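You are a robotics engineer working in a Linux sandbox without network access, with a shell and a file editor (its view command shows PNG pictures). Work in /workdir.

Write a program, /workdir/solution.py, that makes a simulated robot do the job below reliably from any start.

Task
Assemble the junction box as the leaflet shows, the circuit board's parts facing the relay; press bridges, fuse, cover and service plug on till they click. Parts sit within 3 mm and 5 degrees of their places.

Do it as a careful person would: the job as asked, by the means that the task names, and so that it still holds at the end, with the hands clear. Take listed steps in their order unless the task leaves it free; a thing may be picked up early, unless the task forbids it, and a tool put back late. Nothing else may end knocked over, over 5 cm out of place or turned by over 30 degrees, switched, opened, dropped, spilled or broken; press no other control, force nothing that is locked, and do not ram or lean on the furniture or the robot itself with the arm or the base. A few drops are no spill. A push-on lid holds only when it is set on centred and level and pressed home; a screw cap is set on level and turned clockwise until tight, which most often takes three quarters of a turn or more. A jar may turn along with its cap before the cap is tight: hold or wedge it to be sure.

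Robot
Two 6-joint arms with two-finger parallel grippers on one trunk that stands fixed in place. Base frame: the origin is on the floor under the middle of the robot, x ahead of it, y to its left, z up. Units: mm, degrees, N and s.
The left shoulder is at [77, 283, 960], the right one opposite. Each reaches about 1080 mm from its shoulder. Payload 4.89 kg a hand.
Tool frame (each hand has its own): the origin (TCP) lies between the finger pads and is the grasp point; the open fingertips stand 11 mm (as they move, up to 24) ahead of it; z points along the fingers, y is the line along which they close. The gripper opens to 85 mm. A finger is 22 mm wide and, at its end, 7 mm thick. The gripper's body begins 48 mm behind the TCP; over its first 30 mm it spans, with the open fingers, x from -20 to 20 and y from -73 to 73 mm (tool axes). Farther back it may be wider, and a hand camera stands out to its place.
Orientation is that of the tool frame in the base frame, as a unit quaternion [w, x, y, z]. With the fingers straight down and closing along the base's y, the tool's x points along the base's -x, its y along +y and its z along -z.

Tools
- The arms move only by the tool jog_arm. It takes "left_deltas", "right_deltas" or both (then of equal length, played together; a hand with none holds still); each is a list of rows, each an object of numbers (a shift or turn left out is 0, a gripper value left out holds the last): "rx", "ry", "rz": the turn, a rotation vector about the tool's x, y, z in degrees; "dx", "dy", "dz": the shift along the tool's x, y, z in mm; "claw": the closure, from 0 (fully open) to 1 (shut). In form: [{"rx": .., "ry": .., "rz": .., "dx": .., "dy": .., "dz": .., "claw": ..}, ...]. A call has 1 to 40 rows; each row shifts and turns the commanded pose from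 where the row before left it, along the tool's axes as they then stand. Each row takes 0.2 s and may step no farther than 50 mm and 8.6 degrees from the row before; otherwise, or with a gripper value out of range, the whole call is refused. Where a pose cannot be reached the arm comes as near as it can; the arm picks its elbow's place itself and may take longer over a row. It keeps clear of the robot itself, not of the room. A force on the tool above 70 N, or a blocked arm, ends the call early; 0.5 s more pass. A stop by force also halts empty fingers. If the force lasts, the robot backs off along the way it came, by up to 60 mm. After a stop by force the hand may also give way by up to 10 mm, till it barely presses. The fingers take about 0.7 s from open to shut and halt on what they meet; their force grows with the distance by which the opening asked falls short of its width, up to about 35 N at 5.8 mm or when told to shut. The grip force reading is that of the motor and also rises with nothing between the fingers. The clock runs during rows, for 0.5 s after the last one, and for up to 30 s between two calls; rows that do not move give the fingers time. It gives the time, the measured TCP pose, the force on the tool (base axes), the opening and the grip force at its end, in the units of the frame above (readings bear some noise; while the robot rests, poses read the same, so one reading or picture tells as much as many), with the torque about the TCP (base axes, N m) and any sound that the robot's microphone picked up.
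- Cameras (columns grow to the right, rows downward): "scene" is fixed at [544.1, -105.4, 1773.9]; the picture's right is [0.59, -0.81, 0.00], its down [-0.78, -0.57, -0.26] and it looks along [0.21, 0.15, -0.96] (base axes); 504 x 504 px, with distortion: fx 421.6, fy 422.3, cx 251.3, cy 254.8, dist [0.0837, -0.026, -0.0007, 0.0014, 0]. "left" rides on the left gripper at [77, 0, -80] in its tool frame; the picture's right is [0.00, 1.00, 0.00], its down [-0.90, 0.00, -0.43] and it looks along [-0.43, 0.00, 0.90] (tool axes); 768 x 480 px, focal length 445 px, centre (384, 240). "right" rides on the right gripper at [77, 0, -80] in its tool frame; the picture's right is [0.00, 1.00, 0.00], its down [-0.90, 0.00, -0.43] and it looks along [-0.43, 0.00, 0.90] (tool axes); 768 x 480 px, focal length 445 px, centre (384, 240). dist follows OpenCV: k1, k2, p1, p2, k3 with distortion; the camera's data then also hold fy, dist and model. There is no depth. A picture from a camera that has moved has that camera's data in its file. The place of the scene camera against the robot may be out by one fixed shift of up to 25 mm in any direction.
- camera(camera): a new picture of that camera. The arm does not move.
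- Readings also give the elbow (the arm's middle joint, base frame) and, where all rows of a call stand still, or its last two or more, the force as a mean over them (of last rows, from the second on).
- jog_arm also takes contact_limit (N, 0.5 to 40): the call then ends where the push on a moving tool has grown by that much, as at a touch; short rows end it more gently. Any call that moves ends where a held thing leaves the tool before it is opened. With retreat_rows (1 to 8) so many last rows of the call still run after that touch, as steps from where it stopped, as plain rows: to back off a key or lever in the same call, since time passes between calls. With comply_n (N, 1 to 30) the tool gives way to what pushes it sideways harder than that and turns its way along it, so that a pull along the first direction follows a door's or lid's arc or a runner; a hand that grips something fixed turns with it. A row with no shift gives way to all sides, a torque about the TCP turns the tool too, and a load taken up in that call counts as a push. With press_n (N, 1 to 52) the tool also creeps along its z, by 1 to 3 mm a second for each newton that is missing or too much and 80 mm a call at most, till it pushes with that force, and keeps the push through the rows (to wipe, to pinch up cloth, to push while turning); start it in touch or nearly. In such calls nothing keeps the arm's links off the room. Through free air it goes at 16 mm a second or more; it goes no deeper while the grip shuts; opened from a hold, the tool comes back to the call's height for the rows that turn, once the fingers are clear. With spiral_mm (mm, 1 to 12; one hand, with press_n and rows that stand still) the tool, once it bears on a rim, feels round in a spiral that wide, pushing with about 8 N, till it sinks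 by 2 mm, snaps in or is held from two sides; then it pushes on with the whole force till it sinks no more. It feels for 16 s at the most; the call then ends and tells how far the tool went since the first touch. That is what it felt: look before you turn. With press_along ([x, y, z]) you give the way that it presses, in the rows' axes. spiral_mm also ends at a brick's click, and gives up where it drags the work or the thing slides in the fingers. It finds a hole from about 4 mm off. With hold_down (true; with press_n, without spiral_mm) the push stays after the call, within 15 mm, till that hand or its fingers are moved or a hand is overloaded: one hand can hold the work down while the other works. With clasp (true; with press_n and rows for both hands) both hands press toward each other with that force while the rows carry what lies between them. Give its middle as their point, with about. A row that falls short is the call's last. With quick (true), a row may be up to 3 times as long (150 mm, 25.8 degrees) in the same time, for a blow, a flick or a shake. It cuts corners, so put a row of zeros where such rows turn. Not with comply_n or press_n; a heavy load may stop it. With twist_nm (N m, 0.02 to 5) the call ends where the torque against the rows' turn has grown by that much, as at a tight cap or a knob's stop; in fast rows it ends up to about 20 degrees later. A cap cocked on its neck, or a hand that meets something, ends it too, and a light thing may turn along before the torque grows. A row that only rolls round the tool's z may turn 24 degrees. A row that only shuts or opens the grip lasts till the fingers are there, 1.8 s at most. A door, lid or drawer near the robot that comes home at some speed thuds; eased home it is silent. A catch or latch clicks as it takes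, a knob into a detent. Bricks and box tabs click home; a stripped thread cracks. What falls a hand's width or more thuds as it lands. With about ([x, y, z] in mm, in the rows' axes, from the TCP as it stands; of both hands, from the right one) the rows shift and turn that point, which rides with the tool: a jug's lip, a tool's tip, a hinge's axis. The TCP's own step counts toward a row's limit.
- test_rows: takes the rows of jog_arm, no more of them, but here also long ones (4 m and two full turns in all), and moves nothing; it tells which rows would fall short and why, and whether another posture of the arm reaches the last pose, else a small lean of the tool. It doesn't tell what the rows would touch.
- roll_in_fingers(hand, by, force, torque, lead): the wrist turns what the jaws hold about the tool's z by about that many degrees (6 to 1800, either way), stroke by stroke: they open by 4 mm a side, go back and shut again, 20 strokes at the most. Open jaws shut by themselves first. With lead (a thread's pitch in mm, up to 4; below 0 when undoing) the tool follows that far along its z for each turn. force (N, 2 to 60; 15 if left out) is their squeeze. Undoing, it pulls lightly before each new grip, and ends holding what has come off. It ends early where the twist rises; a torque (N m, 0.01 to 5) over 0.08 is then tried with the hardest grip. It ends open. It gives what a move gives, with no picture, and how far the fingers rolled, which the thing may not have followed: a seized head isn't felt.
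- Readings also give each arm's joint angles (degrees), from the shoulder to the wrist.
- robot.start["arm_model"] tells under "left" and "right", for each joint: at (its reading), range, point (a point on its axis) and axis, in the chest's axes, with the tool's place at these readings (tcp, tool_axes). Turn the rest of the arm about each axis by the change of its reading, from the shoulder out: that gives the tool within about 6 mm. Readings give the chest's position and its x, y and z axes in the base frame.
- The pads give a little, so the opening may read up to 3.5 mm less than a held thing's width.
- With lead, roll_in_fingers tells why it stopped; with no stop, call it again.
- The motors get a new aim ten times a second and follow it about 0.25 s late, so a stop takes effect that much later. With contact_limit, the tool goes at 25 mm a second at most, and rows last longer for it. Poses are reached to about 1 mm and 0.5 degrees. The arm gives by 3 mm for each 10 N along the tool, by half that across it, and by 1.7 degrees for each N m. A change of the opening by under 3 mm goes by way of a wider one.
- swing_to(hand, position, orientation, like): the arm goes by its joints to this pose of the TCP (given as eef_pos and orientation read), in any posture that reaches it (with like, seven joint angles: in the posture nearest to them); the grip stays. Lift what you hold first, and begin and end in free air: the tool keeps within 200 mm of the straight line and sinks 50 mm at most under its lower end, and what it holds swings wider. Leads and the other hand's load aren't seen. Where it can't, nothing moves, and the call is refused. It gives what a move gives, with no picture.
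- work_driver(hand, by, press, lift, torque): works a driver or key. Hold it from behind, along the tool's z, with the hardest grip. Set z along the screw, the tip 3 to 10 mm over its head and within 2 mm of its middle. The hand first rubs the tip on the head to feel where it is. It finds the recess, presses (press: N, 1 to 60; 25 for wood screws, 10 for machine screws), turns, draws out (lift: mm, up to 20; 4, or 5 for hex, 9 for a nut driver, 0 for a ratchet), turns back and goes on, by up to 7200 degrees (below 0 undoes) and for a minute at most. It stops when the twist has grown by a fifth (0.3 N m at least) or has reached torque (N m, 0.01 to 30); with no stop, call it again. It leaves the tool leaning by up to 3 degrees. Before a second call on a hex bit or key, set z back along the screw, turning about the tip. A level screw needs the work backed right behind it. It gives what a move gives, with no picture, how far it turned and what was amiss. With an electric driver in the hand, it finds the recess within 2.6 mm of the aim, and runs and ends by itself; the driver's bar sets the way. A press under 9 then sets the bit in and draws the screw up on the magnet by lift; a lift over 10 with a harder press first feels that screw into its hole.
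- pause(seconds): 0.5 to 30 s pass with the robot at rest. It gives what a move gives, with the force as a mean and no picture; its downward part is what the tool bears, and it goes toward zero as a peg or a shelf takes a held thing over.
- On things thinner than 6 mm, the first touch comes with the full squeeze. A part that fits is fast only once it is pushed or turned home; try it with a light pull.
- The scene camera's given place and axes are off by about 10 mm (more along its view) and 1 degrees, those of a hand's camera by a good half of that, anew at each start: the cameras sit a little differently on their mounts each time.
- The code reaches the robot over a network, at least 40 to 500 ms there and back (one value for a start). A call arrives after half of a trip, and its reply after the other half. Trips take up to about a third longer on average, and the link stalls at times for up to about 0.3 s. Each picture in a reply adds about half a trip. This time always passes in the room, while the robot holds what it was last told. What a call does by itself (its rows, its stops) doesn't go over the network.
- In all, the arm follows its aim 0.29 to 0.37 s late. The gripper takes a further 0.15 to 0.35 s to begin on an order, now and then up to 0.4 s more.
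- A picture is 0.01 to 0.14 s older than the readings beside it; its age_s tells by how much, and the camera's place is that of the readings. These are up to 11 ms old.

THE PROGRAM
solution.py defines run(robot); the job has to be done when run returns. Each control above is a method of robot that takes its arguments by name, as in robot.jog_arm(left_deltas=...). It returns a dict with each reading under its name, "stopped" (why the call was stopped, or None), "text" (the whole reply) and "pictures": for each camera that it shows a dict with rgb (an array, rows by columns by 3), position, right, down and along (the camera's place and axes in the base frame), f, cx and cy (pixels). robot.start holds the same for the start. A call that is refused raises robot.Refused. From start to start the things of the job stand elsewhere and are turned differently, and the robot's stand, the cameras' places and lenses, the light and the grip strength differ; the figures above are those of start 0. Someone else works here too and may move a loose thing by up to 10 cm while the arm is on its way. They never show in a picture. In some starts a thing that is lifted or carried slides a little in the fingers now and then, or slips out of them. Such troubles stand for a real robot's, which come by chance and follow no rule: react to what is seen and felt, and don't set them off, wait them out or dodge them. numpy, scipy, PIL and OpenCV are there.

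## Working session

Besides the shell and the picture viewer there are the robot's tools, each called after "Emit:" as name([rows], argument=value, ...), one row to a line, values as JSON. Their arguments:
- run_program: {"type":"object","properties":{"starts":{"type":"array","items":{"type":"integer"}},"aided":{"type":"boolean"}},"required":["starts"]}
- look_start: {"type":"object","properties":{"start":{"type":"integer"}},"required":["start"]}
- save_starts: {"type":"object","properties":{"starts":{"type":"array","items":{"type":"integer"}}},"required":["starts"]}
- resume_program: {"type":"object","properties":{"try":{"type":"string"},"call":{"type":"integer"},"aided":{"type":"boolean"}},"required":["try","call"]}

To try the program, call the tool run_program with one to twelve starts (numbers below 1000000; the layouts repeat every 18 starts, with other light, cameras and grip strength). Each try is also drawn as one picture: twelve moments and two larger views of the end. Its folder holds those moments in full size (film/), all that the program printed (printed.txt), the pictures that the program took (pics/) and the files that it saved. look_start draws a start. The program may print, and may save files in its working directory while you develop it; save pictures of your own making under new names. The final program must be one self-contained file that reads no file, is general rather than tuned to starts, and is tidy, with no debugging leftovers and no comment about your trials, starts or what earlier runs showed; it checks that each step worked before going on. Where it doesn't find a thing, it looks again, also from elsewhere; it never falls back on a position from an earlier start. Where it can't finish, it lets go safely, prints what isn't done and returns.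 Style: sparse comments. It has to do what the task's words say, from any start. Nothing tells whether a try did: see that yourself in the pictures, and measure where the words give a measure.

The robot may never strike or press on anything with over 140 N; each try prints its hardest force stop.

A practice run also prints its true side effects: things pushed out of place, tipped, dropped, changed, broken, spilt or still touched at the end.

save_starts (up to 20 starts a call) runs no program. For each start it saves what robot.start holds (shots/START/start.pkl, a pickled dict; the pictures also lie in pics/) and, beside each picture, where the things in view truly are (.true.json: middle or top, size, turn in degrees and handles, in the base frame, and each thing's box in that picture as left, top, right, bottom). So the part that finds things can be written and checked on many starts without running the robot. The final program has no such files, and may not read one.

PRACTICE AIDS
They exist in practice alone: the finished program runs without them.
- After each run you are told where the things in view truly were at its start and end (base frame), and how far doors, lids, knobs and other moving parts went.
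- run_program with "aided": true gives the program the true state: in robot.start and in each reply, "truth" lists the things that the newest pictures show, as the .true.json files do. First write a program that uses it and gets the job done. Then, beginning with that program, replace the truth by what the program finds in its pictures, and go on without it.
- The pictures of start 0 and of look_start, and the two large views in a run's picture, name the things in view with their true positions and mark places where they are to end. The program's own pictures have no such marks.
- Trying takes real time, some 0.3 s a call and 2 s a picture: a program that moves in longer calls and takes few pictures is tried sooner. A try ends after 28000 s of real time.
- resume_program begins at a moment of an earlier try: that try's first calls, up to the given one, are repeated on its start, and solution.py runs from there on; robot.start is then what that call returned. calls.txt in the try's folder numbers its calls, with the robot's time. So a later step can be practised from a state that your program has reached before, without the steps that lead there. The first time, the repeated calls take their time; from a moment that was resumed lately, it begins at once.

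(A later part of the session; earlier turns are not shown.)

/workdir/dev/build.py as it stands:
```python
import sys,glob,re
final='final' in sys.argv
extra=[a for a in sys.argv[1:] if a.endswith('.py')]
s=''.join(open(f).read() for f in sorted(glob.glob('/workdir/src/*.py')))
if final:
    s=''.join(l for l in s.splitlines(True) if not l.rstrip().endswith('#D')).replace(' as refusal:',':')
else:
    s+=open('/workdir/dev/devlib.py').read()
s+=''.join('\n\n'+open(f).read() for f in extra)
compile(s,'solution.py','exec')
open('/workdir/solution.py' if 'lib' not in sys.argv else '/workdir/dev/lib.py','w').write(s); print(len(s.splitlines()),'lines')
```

```bash
cd /workdir; grep -v "\[look\|thing\|measured" runs/013_start4/printed.txt | sed 's/[0-9]* (\(left\|right\) hand): the force on the tool changed by as much as/STOP/' | cut -c1-150 | head -150
```

```text
calibration 8 38 [-3.41 -3.51  0.32 -0.19 -0.17 -0.47  3.49  2.63  1.56  0.44 -0.4  -0.08  5.75 -2.32  0.88  0.82] rms 0.35
contactor K1 right grip 0 staged [ 782.2 -278.3  740.9  145.4    0.     0. ]
   gap 36.3 force [0.  0.4 0.2] off [ 0.1 -0.1 -0.4 -0.2  0.1 -0.1]
   hold [-0.1  0.8  0.7  0.  -1.5 -0. ] share 0.93 gap 36.3 TRUE [-0.3 -0.2  1.4] tilt 0 yaw 0
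   lifted None 36.3 [ 0.8  0.1 -1.5]
   hold [ 2.7  0.7  8.3 -0.   3.   0. ] share 0.39 gap 36.3 TRUE [ 0.1 -0.5 19.7] tilt 0 yaw -1
   set down [-0.7  0.4 18.5 -0.2  0.1  0.2]
contactor K1 left grip 0 direct [ 680.  -240.   740.9  145.4    0.     0. ]
   gap 35.9 force [-0.2  0.4  0. ] off [-0.2  0.7 -1.   0.2 -0.1 -0. ]
   hold [ 0.1 -0.6  1.  -0.  -1.5  0. ] share 0.88 gap 35.9 TRUE [0.3 0.  1.4] tilt 0 yaw 0
   lifted None 35.9 [-0.6  1.1 -2.1]
   hold [ 0.2  0.1 -0.1 -0.  -0.2  0. ] share 0.86 gap 35.9 TRUE [0.3 0.1 0.6] tilt 0 yaw 0
   at [738.6 -91.3 871.5 124.8  -0.1 179.9] 0.3 [ 0.2 -0.9  0.8]
   lost [{'name': 'black contactor', 'centre': [694.0, -206.0, 766.0], 'size': [44.0, 36.0, 53.0], 'yaw': 140.0, 'tilt': 0, 'foot_top_z': [740.0, 793.
contactor K1 left grip 0 direct [ 693.4 -207.4  740.9  140.1    0.     0. ]
   gap 36.2 force [-0.2  1.   0.6] off [ 0.1  0.2 -1.4  0.1 -0.  -0.3]
   hold [-0.2 -0.7  0.7 -0.  -1.4  0. ] share 0.92 gap 36.2 TRUE [-0.5 -0.1  0.4] tilt 0 yaw -0
   lifted None 36.2 [-0.1  0.6 -2.6]
   hold [ 0.  -0.2 -0.3 -0.  -0.1 -0. ] share 0.9 gap 36.2 TRUE [-0.7 -0.   0.2] tilt 0 yaw -0
   hold [-0.6 -0.   0.2  0.  -0.6 -0. ] share 0.86 gap 36.2 TRUE [-0.5  0.   0.6] tilt 0 yaw 0
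   base 1 of 1 [-0.08 -0.18  0.01]
   down [-0.2  0.  -0.3 -0.1  0.   0.2] [-0.8  0.5  4.3] 36.2  None
   hold [-0.1 -0.1 -0.2 -0.   0.3 -0. ] share 0.58 gap 36.2 TRUE [-0.3 -0.2  0.1] tilt 0 yaw 0
   base 3 of 3 [-0.07  0.11 -0.02]
   seated [-0.3  0.7 -1.2  0.2  0.   0. ] 0.81
contactor K2 right grip 41 staged [942.  -30.4 740.9  92.2   0.    0. ]
   gap 43.8 force [ 0.1 -0.4  0. ] off [ 0.   0.2  0.4 -0.2 -0.1  0.1]
   hold [-0.8 -0.7  0.4  0.  -0.2  0. ] share 0.81 gap 43.8 TRUE [-0.2  0.1  1.5] tilt 0 yaw -0
   lifted None 43.8 [ 0.7  0.6 -1.6]
   hold [-0.1  0.4  0.2  0.   0.1  0. ] share 0.82 gap 43.8 TRUE [-0.3  0.3  1.3] tilt 0 yaw -0
   set down [ 0.  -0.2  2.7  0.1 -0.1  0. ]
contactor K2 left grip 0 direct [640.   40.  740.9  92.2   0.    0. ]
   gap 35.9 force [ 0.4  1.4 -0.3] off [ 1.   0.6 -0.6  0.2 -0.1 -0.1]
   hold [-0.3 -0.8  0.8 -0.  -1.6  0. ] share 0.93 gap 35.9 TRUE [ 0.2 -0.   1.4] tilt 0 yaw -0
   lifted None 35.9 [-0.6  0.5 -2.7]
   hold [ 0.1  0.2  0.2 -0.  -0.2  0. ] share 0.92 gap 35.9 TRUE [0.4 0.6 1. ] tilt 0 yaw -0
   hold [-0.1  0.4  0.1  0.  -0.4 -0. ] share 0.9 gap 35.9 TRUE [0.2 0.3 1. ] tilt 0 yaw 0
   base 2 of 2 [ 0.05 -0.4  -0.01]
   down [ 0.  -0.2  0.   0.1  0.1 -0.1] [-1.5  0.7  3.7] 35.9  None
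   hold [ 0.1  0.2  0.  -0.  -0.1 -0. ] share 0.69 gap 35.9 TRUE [0.2 0.2 1.4] tilt 0 yaw 0
   base 3 of 3 [-0.01  0.32  0.07]
   seated [-0.   0.6 -0.8  0.4  0.   0. ] 0.94
bridge at K1 left grip 0 direct [ 705.1 -108.8  740.9   34.6    0.     0. ]
   gap 15.8 force [0.6 0.4 0.7] off [ 0.1 -0.2  0.2  0.1 -0.  -0.1]
   hold [-0.2 -0.3  0.4 -0.   0.4  0. ] share 0.78 gap 15.8 TRUE [ 0.2 -0.2  0.6] tilt 0 yaw -0
   lifted None 15.8 [-0.7 -0.2 -0.9]
   hold [ 0.1  0.3  0.5 -0.   0.6  0. ] share 0.74 gap 15.8 TRUE [-0.1 -0.2  1.7] tilt 0 yaw -0
   hold [ 0.4  0.3 -0.5 -0.   1.4 -0. ] share 0.69 gap 15.8 TRUE [-0.4 -0.3  1. ] tilt 0 yaw 0
   base 2 of 2 [ 0.08  0.3  -0.03]
   down [ 0.1 -0.1  0.5  0.  -0.1 -0.1] [-1.2  1.1  7.9] 15.8  snap
   hold [-7.3  0.4 -0.8  0.   0.5 -0. ] share 0.48 gap 15.8 TRUE [0.1 0.  0.7] tilt 0 yaw 0
   base 3 of 3 [-0.22  0.32 -0.05]
   seated [-0.9  0.2  1.7  0.   0.   0. ] 0.89
bridge at K2 right grip 8 direct [ 909.3 -189.5  740.9  108.1    0.     0. ]
   gap 16.1 force [-1.   0.4  0.6] off [ 0.4 -0.9  0.4  0.2  0.   0. ]
   hold [-0.3  0.7  0.1 -0.   1.5 -0. ] share 0.82 gap 16.1 TRUE [-0.5  0.2  0.7] tilt 0 yaw -0
   lifted None 16.1 [ 0.4 -0.2 -0.8]
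   hold [ 0.   0.4 -0.8 -0.  -0.1 -0. ] share 0.86 gap 16.1 TRUE [-0.4  0.2  0.4] tilt 0 yaw -0
   hold [ 0.5 -0.1 -0.9  0.  -0.2 -0. ] share 0.7 gap 16.1 TRUE [-0.7 -0.2  1. ] tilt 0 yaw 0
   base 2 of 2 [ 0.59 -0.44 -0.01]
   down [ 0.3  0.1  0.2 -0.   0.1 -0. ] [-1.9  0.3  6.6] 16.1  snap
   hold [ 1.3 -0.4 -0.9 -0.  -0.3  0. ] share 0.53 gap 16.1 TRUE [ 0.1 -0.4  0.4] tilt 0 yaw 0
   base 5 of 5 [ 0.29 -0.02  0.01]
   seated [ 4.2  0.4  2.4 -0.2  0.   0. ] 0.88
fuse left grip 0 direct [809.6 -92.1 740.9 108.8   0.    0. ]
   gap 22.1 force [0.4 0.  0.6] off [-0.1  0.1  0.6  0.  -0.  -0.2]
   hold [-0.9 -0.8  1.8  0.   1.2  0. ] share 0.74 gap 22.1 TRUE [-0.2 -0.4  0.9] tilt 0 yaw 0
   lifted None 22.1 [ 0.1  0.  -0.8]
   hold [ 0.1  0.3 -0.1  0.   1.  -0. ] share 0.76 gap 22.1 TRUE [0.2 0.  0.6] tilt 0 yaw 0
   hold [-0.1  0.   5.   0.  -1.9 -0. ] share 0.63 gap 22.1 TRUE [ 0.1 -0.1  5.3] tilt 0 yaw 0
   base 1 of 1 [-0.58 -0.61  0.01]
   down [ 0.2 -0.9 10.   0.1 -0.2 -0.2] [ 1.   0.5 -0.6] 22.1 STOP  None
   down [ 0.5 -0.3  9.8  0.1  0.2 -0.2] [-0.7 -3.  -1.6] 22.1 STOP  None
   down [ 0.1 -0.2 14.6  0.1 -0.2 -0.2] [0.4 2.5 0. ] 22.1 STOP w None
   down [ 2.4  0.1 15.2  0.1 -0.1 -0.1] [-1.  -1.1  0.7] 22.1 STOP w None
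   down [-2.3 -0.6 18.3  0.1 -0.  -0.3] [1.4 2.8 0.3] 22.1 STOP w None
TROUBLE fuse the fuse does not go in
   at [ 769.7  187.   809.6   87.    -0.3 -180. ] 22.1 [1.3 4.  1. ]
   set down [ 0.6  0.3  4.  -0.2  0.1 -0.1]
fuse left grip 0 direct [809.6 -92.1 740.9 108.8   0.    0. ]
   gap 21.7 force [ 0.6 -0.1  0. ] off [-0.3 -0.3  0.7  0.1 -0.2  0. ]
   hold [-0.9 -0.5  1.6  0.   1.5  0. ] share 0.75 gap 21.7 TRUE [ 0.  -0.2  0.9] tilt 0 yaw 0
   lifted None 21.7 [ 0.6 -0.8 -0.9]
   hold [-0.1 -0.2  0.5  0.   1.9  0. ] share 0.77 gap 21.7 TRUE [ 0.3 -0.3  1.1] tilt 0 yaw 0
   hold [-0.3 -0.3  5.7  0.  -0.1  0. ] share 0.65 gap 21.7 TRUE [0.2 0.3 5.8] tilt 0 yaw 0
   base 1 of 1 [-0.55 -1.95  0.16]
   down [ 0.9 -0.4 10.3  0.1 -0.3  0.2] [1.  3.4 1.1] 21.7 STOP  None
   down [ 0.4 -0.5 15.8  0.1  0.1 -0.1] [-0.9 -3.  -1.2] 21.7 STOP w None
   down [-0.6 -0.5 15.6  0.3 -0.3 -0.3] [-0.1  0.5 -0.5] 21.7 STOP w None
   down [ 2.  -0.2 15.5 -0.   0.3 -0. ] [-1.1 -1.2  0. ] 21.7 STOP w None
   down [-2.7 -0.3 16.3  0.1 -0.5 -0.1] [-0.8  2.9 -0.4] 21.7 STOP w None
TROUBLE fuse the fuse does not go in
   at [767.4 186.6 807.6  87.2  -0.2 179.9] 21.7 [ 1.1  1.5 -3.5]
   set down [-0.4 -0.5  5.   0.2  0.  -0. ]
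fuse left grip 0 direct [809.4 -93.8 740.9 108.9   0.    0. ]
   gap 22.1 force [ 0.4  0.1 -0.2] off [ 0.4 -0.3 -0.1 -0.2  0.1 -0.1]
   hold [-0.6 -0.4  2.3 -0.   0.6  0. ] share 0.75 gap 22.1 TRUE [ 0.1 -0.3  0.9] tilt 0 yaw -0
   lifted None 22.1 [ 0.7  0.2 -0.1]
   hold [ 0.1 -0.4  0.1 -0.   1.1 -0. ] share 0.69 gap 22.1 TRUE [ 0.2 -0.2  0.9] tilt 0 yaw -0
   hold [-0.6 -0.4  0.7 -0.  -2.3  0. ] share 0.66 gap 22.1 TRUE [-0.1 -0.1  0.8] tilt 0 yaw -0
   base 1 of 1 [ 3.03 -1.57  0.48]
   down [-0.1 -0.3  6.1  0.1 -0.2 -0.2] [ 0.2  0.6 -0.1] 22.1 STOP  None
   press 20 [ 0.  -0.9 -0.1  0.3 -0.2 -0.2] [ 1.3 -0.3 -1. ] 22.1 STOP  snap
   hold [-0.3 -0.4 -0.3 -0.   0.8 -0. ] share 0.6 gap 22.1 TRUE [ 0.  -0.1  0.8] tilt 0 yaw 0
   base 3 of 3 [0.04 0.66 0.34]
   seated [ 0.6 -0.   1.   0.1  0.   0. ] 0.97
resistor right grip 0 direct [ 800.4 -350.4  740.9  151.4    0.     0. ]
   gap 18.0 force [ 0.6  0.  -0.8] off [-0.6  0.7 -0.3 -0.1 -0.1  0.1]
   hold [-1.1 -0.6  1.3 -0.   1.2 -0. ] share 0.66 gap 18.0 TRUE [ 0.1 -0.   0.9] tilt 0 yaw 0
TROUBLE resistor the resistor was not lifted
   at [ 800.4 -350.   801.8  151.6    0.1 -179.9] 0.1 [ 0.6 -0.1 -0.4]
   lost [{'name': 'gold resistor', 'centre': [799.0, -347.0, 754.0], 'size': [50.0, 18.0, 28.0], 'yaw': -29.0, 'tilt': 0, 'foot_top_z': [740.0, 768.0]
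resistor right grip 0 direct [ 798.3 -347.9  740.9  151.1    0.     0. ]
   gap 17.8 force [-0.5 -0.3  0.6] off [-0.1 -1.1 -0.2  0.1 -0.2 -0.1]
   hold [-1.1 -0.5  1.3 -0.   0.1 -0. ] share 0.63 gap 17.8 TRUE [-0.1 -0.   0.9] tilt 0 yaw -0
   lifted None 17.8 [ 0.1 -0.3  0.4]
   hold [-0.  -0.3  0.2 -0.  -0.5 -0. ] share 0.83 gap 17.8 TRUE [ 0.  -0.3  1. ] tilt 0 yaw -0
   at [ 777.6 -137.   833.6 -146.2   -0.1 -179.8] 0.0 [-0.5 -0.5 -0.9]
   lost [{'name': 'gold resistor', 'centre': [787.0, -245.0, 754.0], 'size': [50.0, 18.0, 28.0], 'yaw': 2.0, 'tilt': 0, 'foot_top_z': [740.0, 768.0]}]
resistor right grip 0 direct [ 787.1 -246.1  740.9    2.     0.     0. ]
   gap 18.1 force [-0.2 -1.   0.2] off [-0.  -0.1 -0.7 -0.1  0.1 -0.2]
   hold [-0.9 -0.3  1.1  0.   0.7  0. ] share 0.66 gap 18.1 TRUE [0.6 0.2 0.9] tilt 0 yaw 0
   lifted None 18.1 [-0.3  0.6 -1.1]
   hold [-0.  -0.3  0.1  0.   0.1  0. ] share 0.65 gap 18.1 TRUE [-0.4 -0.   0.5] tilt 0 yaw 0
   hold [ 0.2  1.1  0.2 -0.  -0.5  0. ] share 0.74 gap 18.1 TRUE [0.2 0.2 0.9] tilt 0 yaw 0
   base 0 of 0 
   down [-0.1 -0.4 -0.2 -0.  -0.  -0.2] [ 2.4 -1.3  6.2] 18.1  None
   hold [ 2.1  0.8  0.3 -0.   1.   0. ] share 0.52 gap 18.1 TRUE [-0.3  0.2  0.7] tilt 0 yaw 0
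   base 3 of 3 [0.53 0.25 0.11]
   seated [-1.   0.3  0.6 -0.   0.   0. ] 0.95
relay right grip 0 direct [ 741.  -177.5  740.9   90.9    0.     0. ]
   gap 24.1 force [-0.4 -0.5  0.9] off [ 0.5  0.3 -0.4  0.2  0.2 -0. ]
   hold [-0.4  0.4  0.6 -0.  -1.3  0. ] share 0.73 gap 24.1 TRUE [-0.4 -0.5  0.9] tilt 0 yaw 0
   lifted None 24.1 [-0.5  0.3  0.3]
   hold [-0.   0.3  0.3 -0.  -0.3  0. ] share 0.69 gap 24.1 TRUE [-0.2 -0.4  1.3] tilt 0 yaw 0
   hold [-0.2  0.3  0.5  0.   0.   0. ] share 0.81 gap 24.1 TRUE [-0.7 -0.1  1. ] tilt 0 yaw 0
   base 2 of 2 [-0.11 -0.1   0.04]
   down [-0.  -1.  -0.1 -0.2 -0.  -0.2] [-0.8 -1.1  6.5] 24.1  None
   hold [ 0.9  0.5 -0.6 -0.  -0.2  0. ] share 0.64 gap 24.1 TRUE [-0.8  0.5  0.8] tilt 0 yaw 0
   base 3 of 3 [-0.05 -0.03  0.09]
   seated [ 0.  -0.5 -0.1 -0.8  0.   0. ] 0.58
   board 0 0.0 0.64 [930.1 324.2 744.9 129.5   0.   -4.8]
   board 180 1.0 0.64 [930.9 324.4 744.9 -50.8  -0.    4.8]
circuit board left grip 0 direct [930.9 324.4 744.9 -50.8  -0.    4.8]
   gap 1.6 force [-0.1 -0.1  0.6] off [ 0.6  0.3 -0.6 -0.1 -0.1  0.1]
   hold [ 0.8 -0.2 -2.1  0.   1.2  0. ] share 0.46 gap 1.6 TRUE [-0.9 -0.1  0.2] tilt 0 yaw -0
   lifted None 1.6 [ 0.2 -0.1 -0.6]
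   hold [-3.9 -0.6 -2.5  0.   0.3 -0. ] share 0.58 gap 1.6 TRUE [-0.3 -0.6  0.1] tilt 0 yaw -0
   hold [-4.  -0.2 -3.8  0.   0.9  0. ] share 0.61 gap 1.6 TRUE [-0.7  0.2  0.2] tilt 0 yaw -0
   base 0 of 0 
```

```bash
cd /workdir; grep -v "thing" runs/013_start1/printed.txt | sed -n 19,36p | cut -c1-150;  python3 dev/build.py lib; python3 dev/show.py 13 o 18 19 20 21 >/dev/null; ls runs | tail -7; sed -i 's|d=glob.glob(f./workdir/runs/{int(run):03d}_\*.)\[0\]|r,_,st=str(run).partition("."); d=glob.glob(f"/workdir/runs/{int(r):03d}_start{st or chr(42)}")[0]|' dev/show.py; python3 dev/show.py 13.1 o 18 19 20 21
```

```text
calibration 10 49 [ -1.1   -3.26  -0.36  -0.28  -0.29  -0.23  -0.45  -0.78 -12.82  -0.3    0.49   0.06  -0.21  -4.79   0.54  -0.3 ] rms 0.35
contactor K1 right grip 0 direct [ 725.4 -294.   740.5  169.1    0.     0. ]
      [look 18 at 134.1]
   measured [ 725.4 -294.2  740.5  169.     0.     0. ] share 1.0 moved [ 0.   0.3  0.  -0.   0.   0. ]
      [look 19 at 140.6]
   measured [ 725.4 -294.3  740.5  169.     0.     0. ] share 0.0 moved [-0.   0.1  0.   0.   0.   0. ]
TROUBLE contactor K1 the contactor is not where it was
   at [ 725.3 -294.   826.2  169.1   -0.2  179.9] 54.6 [ 0.3 -0.3 -0.1]
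      [look 20 at 140.6]
contactor K1 right grip 0 direct [ 725.4 -294.2  740.5  169.     0.     0. ]
      [look 21 at 145.9]
   measured [ 725.2 -294.6  740.5  169.1    0.     0. ] share 0.0 moved [0.1 0.4 0.  0.  0.  0. ]
TROUBLE contactor K1 the contactor is not where it was
   at [ 725.8 -294.3  890.3  169.    -0.2  179.9] 54.6 [ 0.  -0.1  0. ]
      [look 22 at 145.9]
      [look 23 at 156.7]
      [look 24 at 159.3]
      [look 25 at 162.2]
1309 lines
012_start17
013_start0
013_start1
013_start2
013_start3
013_start4
013_start5
```

View /workdir/tmp/a.png

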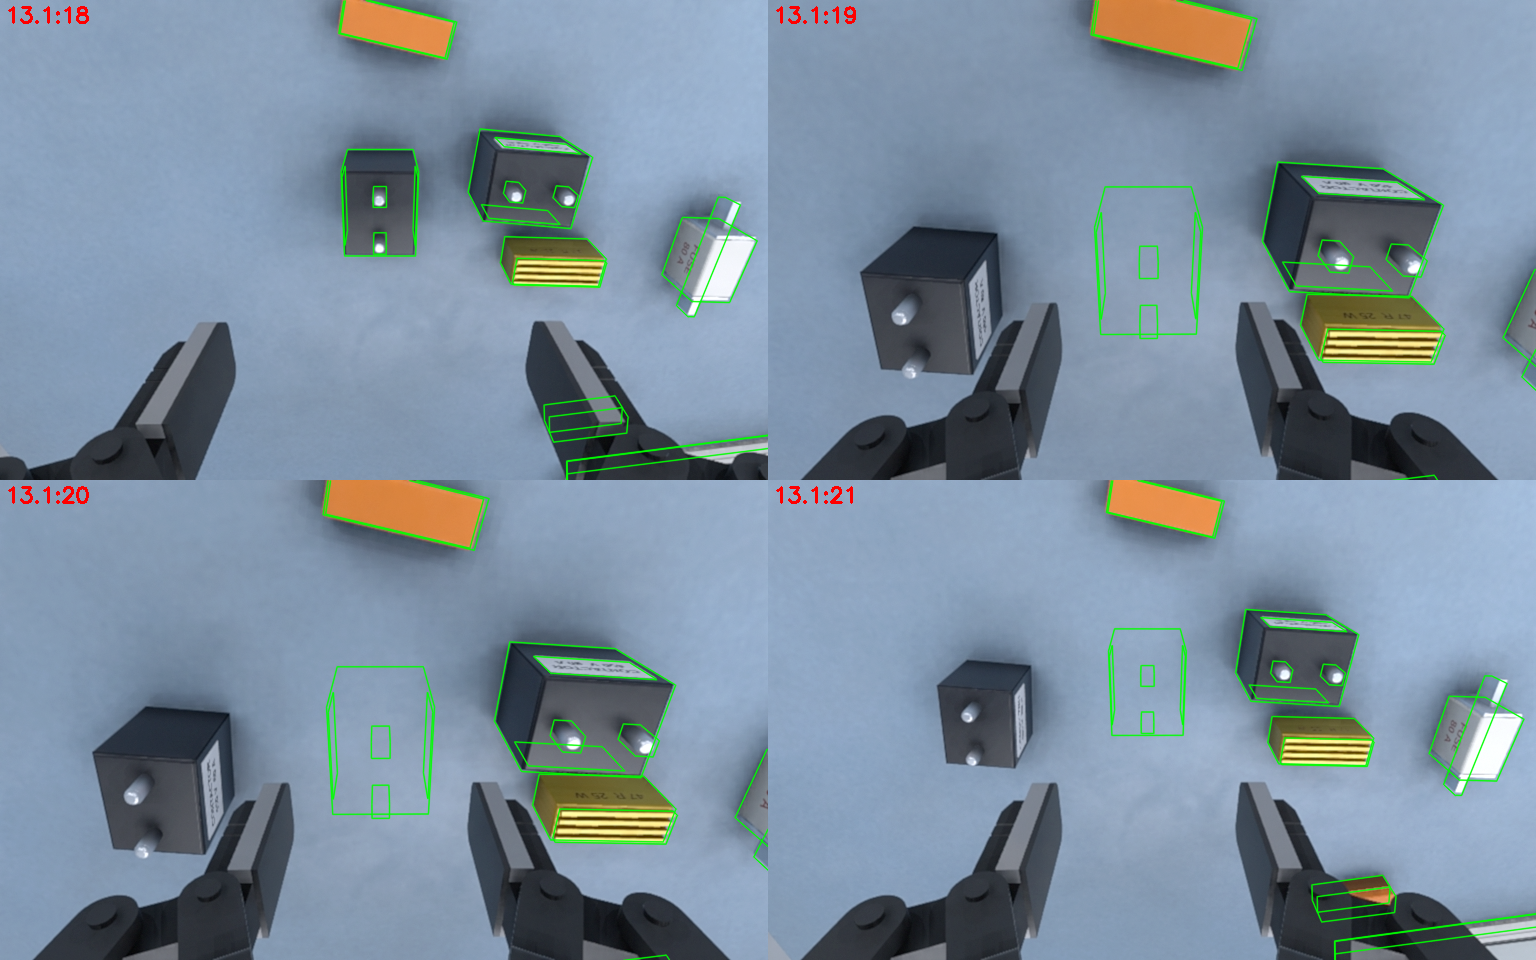

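```bash
cd /workdir; ls; ls dev src; wc -l src/*.py dev/devlib.py; cat src/1_shapes.py
```

```text
dev
pics
runs
shots
solution.py
src
start0
tmp
dev:
ba.py
build.py
col.py
crops.py
devlib.py
e1.py
e2.py
e3.py
e4.py
explib.py
geo.py
geo2.py
lib.py
mont.py
ortho.py
show.py
t_fit.py
t_hand.py
t_hand2.py
t_letters.py
t_plan.py
t_scene.py

src:
1_shapes.py
2_vision.py
3_arm.py
4_job.py
  181 src/1_shapes.py
  425 src/2_vision.py
  171 src/3_arm.py
  492 src/4_job.py
   40 dev/devlib.py
 1309 total
"""Assembles the junction box: finds each part in the pictures, seats it and checks the seat."""
from dataclasses import dataclass
from functools import cached_property
from itertools import product

import cv2
import numpy as np
from numpy.linalg import inv, norm
from scipy.optimize import least_squares
from scipy.spatial import ConvexHull
from scipy.spatial.transform import Rotation


class Trouble(Exception):
    """A step did not work and has to be begun again."""


# ---------------------------------------------------------------- poses (4 x 4, mm and degrees)

def pose(x=0.0, y=0.0, z=0.0, yaw=0.0, pitch=0.0, roll=0.0):
    T = np.eye(4)
    T[:3, :3] = Rotation.from_euler("ZYX", [yaw, pitch, roll], degrees=True).as_matrix()
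    T[:3, 3] = x, y, z
    return T


def screw(values):
    """The pose of a shift (first three values) and a rotation vector (last three)."""
    T = np.eye(4)
    T[:3, :3] = Rotation.from_rotvec(values[3:], degrees=True).as_matrix()
    T[:3, 3] = values[:3]
    return T


def turn_of(T):
    return Rotation.from_matrix(T[:3, :3]).as_rotvec(degrees=True)


def yaw_of(T):
    return np.degrees(np.arctan2(T[1, 0] - T[0, 1], T[0, 0] + T[1, 1]))


def shifted(T, x=0.0, y=0.0, z=0.0):
    T = T.copy()
    T[:3, 3] += x, y, z
    return T


def apply(T, points):
    return np.asarray(points, float) @ T[:3, :3].T + T[:3, 3]


def apart(A, B):
    return norm(A[:3, 3] - B[:3, 3]), norm(turn_of(inv(A) @ B))


def wrap(angle):
    return (angle + 180) % 360 - 180


# ---------------------------------------------------------------- shapes

CORNERS = np.array(list(product((0.0, 1.0), repeat=3)))
# The way in which red, green and blue change from the surroundings into a box.
TINTS = {"dark": (-.58, -.58, -.58), "light": (.58, .58, .58), "warm": (.7, 0, -.7),
         "blue": (-.85, -.35, .4), "green": (-.7, .3, -.4), "any": (0, 0, 0), None: (np.nan,) * 3}


def box(x, y, length, width, foot, top, tint=None, bevel=0.0):
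    """A box of a shape; one with no tint only hides and blocks."""
    return [x - length / 2, y - width / 2, foot, x + length / 2, y + width / 2, top, bevel, *TINTS[tint]]


def corners(boxes):
    return boxes[:, None, :3] + CORNERS * (boxes[:, None, 3:6] - boxes[:, None, :3])


def distance(boxes, points):
    """From each point to the nearest box, below zero inside it."""
    out = np.maximum(boxes[:, :3] - points[:, None], points[:, None] - boxes[:, 3:6])
    return (norm(np.maximum(out, 0), axis=2) + np.minimum(out.max(2), 0)).min(1)


def crossed(boxes, points, eye, skip=0.3):
    """Which boxes stand between each point and the eye."""
    way = eye - points
    way = (way / norm(way, axis=1, keepdims=True))[:, None] + 1e-9
    a = (boxes[:, :3] + 0.05 - points[:, None]) / way
    b = (boxes[:, 3:6] - 0.05 - points[:, None]) / way
    return np.maximum(a, b).min(2) > np.maximum(np.minimum(a, b).max(2), skip)


@dataclass(eq=False)
class Kind:
    name: str
    colour: str
    boxes: np.ndarray
    outline: int = 9        # so many of the first boxes show the colour
    symmetric: bool = True
    grips: tuple = ()       # (turn of the closing line from y, width, y, foot and top of the faces to hold)

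    def __post_init__(self):
        self.boxes = np.array(self.boxes, float)
        self.points = corners(self.boxes).reshape(-1, 3)
        self.middle = (self.points.min(0) + self.points.max(0)) / 2
        self.radius = norm(self.points - self.middle, axis=1).max()

    @cached_property
    def skin(self):
        """Points spread over the surface, as balls of no size."""
        points = np.array([p for b in self.boxes for p in product(*(np.linspace(b[k], b[k + 3], int((b[k + 3] - b[k]) / 22 + 2))
                                                                    for k in range(3)))])
        points = points[distance(self.boxes, points) > -0.1]
        return np.c_[points, np.zeros(len(points))]


SIDES = (1, -1)
CONTACTOR = Kind("contactor", "black", [box(0, 0, 44, 36, 0, 41.6, "dark", .6)]
                 + [box(12 * s, 0, 6, 6, 41.6, 53, "light", 2.9) for s in SIDES]
                 + [box(0, 18.05 * s, 36.2, .1, 18.9, 37.2, "light") for s in SIDES],
                 outline=1, grips=((0, 36, 0, 17, 41), (90, 44, 0, 17, 41)))
BRIDGE = Kind("bridge", "orange", [box(0, 0, 51, 15.8, 0, 11, "warm", .3), box(0, 0, 50.8, 15.8, 11, 19.4, "warm", 1.2)],
              grips=((0, 16, 0, 3, 19), (90, 51, 0, 3, 19)))
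FUSE = Kind("fuse", "white", [box(0, 0, 39, 21.7, 0, 30, "any", .6), box(0, 0, 72, 4, 9.5, 21, "any")],
            outline=1, grips=((0, 22, 0, 7, 30), (90, 72, 0, 6, 21)))
RESISTOR = Kind("resistor", "gold", [box(0, 0, 50, 17.8, 0, 25.2, "warm", .6), box(0, 0, 48.5, 15.4, 25.2, 28, "warm")],
                grips=((0, 18, 0, 15, 26), (90, 50, 0, 15, 26)))
RELAY = Kind("relay", "blue", [box(0, 0, 29.8, 23.9, 0, 34, "blue", .6)], grips=((0, 24, 0, 15, 34), (90, 30, 0, 15, 34)))
BOARD = Kind("circuit board", "green", [box(0, 0, 69.8, 1.6, 0, 54.9, "green"), box(-16, -3.85, 22, 6.1, 20.3, 31, "light", .4),
                                        box(14, -1.6, 16, 1.6, 21, 36, "dark", .2)],
             outline=1, symmetric=False, grips=((0, 1.6, 0, 38, 55),))
PLUG = Kind("service plug", "orange", [box(0, 0, 31, 25.5, 0, 28.5, "warm", .3), box(0, 0, 47.8, 37.9, 28.5, 32.4, "warm", .6),
                                       box(0, 0, 39.8, 13.9, 32.4, 50.1, "warm", 1.5)],
            grips=((0, 14, 0, 34.5, 50), (90, 40, 0, 34.5, 50)))
COVER = Kind("cover", "yellow", [box(82, -12, 50, 30, 69, 69.1, "warm"), box(0, -12, 59.7, 11.7, 69, 86.9, "any", 1.5)]
             + [box(0, 76.3 * s, 246, 3.4, 66, 69, "dark") for s in SIDES]
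             + [box(121.3 * s, 0, 3.4, 156, 66, 69, "dark") for s in SIDES] + [box(0, 0, 238, 148, 0, 66)],
             outline=1, symmetric=False, grips=((0, 12, -12, 71.5, 87),))
BASE = Kind("base", "grey", [box(0, 0, 250, 160, 0, 8), box(0, 0, 238, 148, 8, 19.9), box(0, 35, 72, 30, 20, 49.6, "dark", .5),
                             box(0, 35, 18.2, 12.4, 49.6, 69, "warm", 1.5)]
            + [box(-70 + 29.6 * s, -44, 11.5, 11.3, 20, 41.8, "warm") for s in SIDES]
            + [box(-70 + 38 * s, -44, 4, 11, 20, 41.8) for s in SIDES]
            + [box(28 * s, 35, 6, 6, 49.6, 61, "light", 2.9) for s in SIDES], outline=3, symmetric=False)
HOLDER = Kind("board holder", "navy", [box(0, 0, 90, 35.8, 0, 16, "blue", .6), box(0, 0, 70, 3, 16, 59)])
LEAFLET = Kind("leaflet", "white", [box(0, 15 + 15 * k, 420, 30, 0 if k == 0 else 30 * k - 30, 30 * k + 30) for k in range(9)]
               + [box(0, 96, 420, 193, 0, 5)], symmetric=False)
# Middles of the white lettering on the base: K1, K2, F1, K3, R1.
LETTERS = np.array([[-75.67, 62.9, 20], [74.75, 63, 20], [-70.63, -63.85, 20], [7.77, -63.95, 20], [74.24, -63.9, 20]])


@dataclass(eq=False)
class Thing:
    kind: Kind
    T: np.ndarray
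    score: float = 0.0
    blur: float = 0.0       # how far off the pose may be

    @property
    def middle(self):
        return apply(self.T, self.kind.middle)

    @property
    def upright(self):
        return self.T[2, 2] > 0.98


@dataclass(eq=False)
class Seat:
    name: str
    kind: Kind
    T: np.ndarray           # on the base
    entry: float            # the height over the seat at which the part is first guided
    clicks: bool = False


SEATS = (Seat("contactor K1", CONTACTOR, pose(-75, 35, 8), 12), Seat("contactor K2", CONTACTOR, pose(75, 35, 8), 12),
         Seat("bridge at K1", BRIDGE, pose(-45.5, 35, 49.6), 11.5, True), Seat("bridge at K2", BRIDGE, pose(45.5, 35, 49.6), 11.5, True),
         Seat("fuse", FUSE, pose(-70, -44, 20), 12.5, True),
         Seat("resistor", RESISTOR, pose(75, -44, 8), 12), Seat("relay", RELAY, pose(8, -44, 8), 12),
         Seat("circuit board", BOARD, pose(0, -5, 8), 12),
         Seat("cover", COVER, pose(0, 0, 8), 12, True), Seat("service plug", PLUG, pose(0, 35, 49.6), 27.5, True))
```

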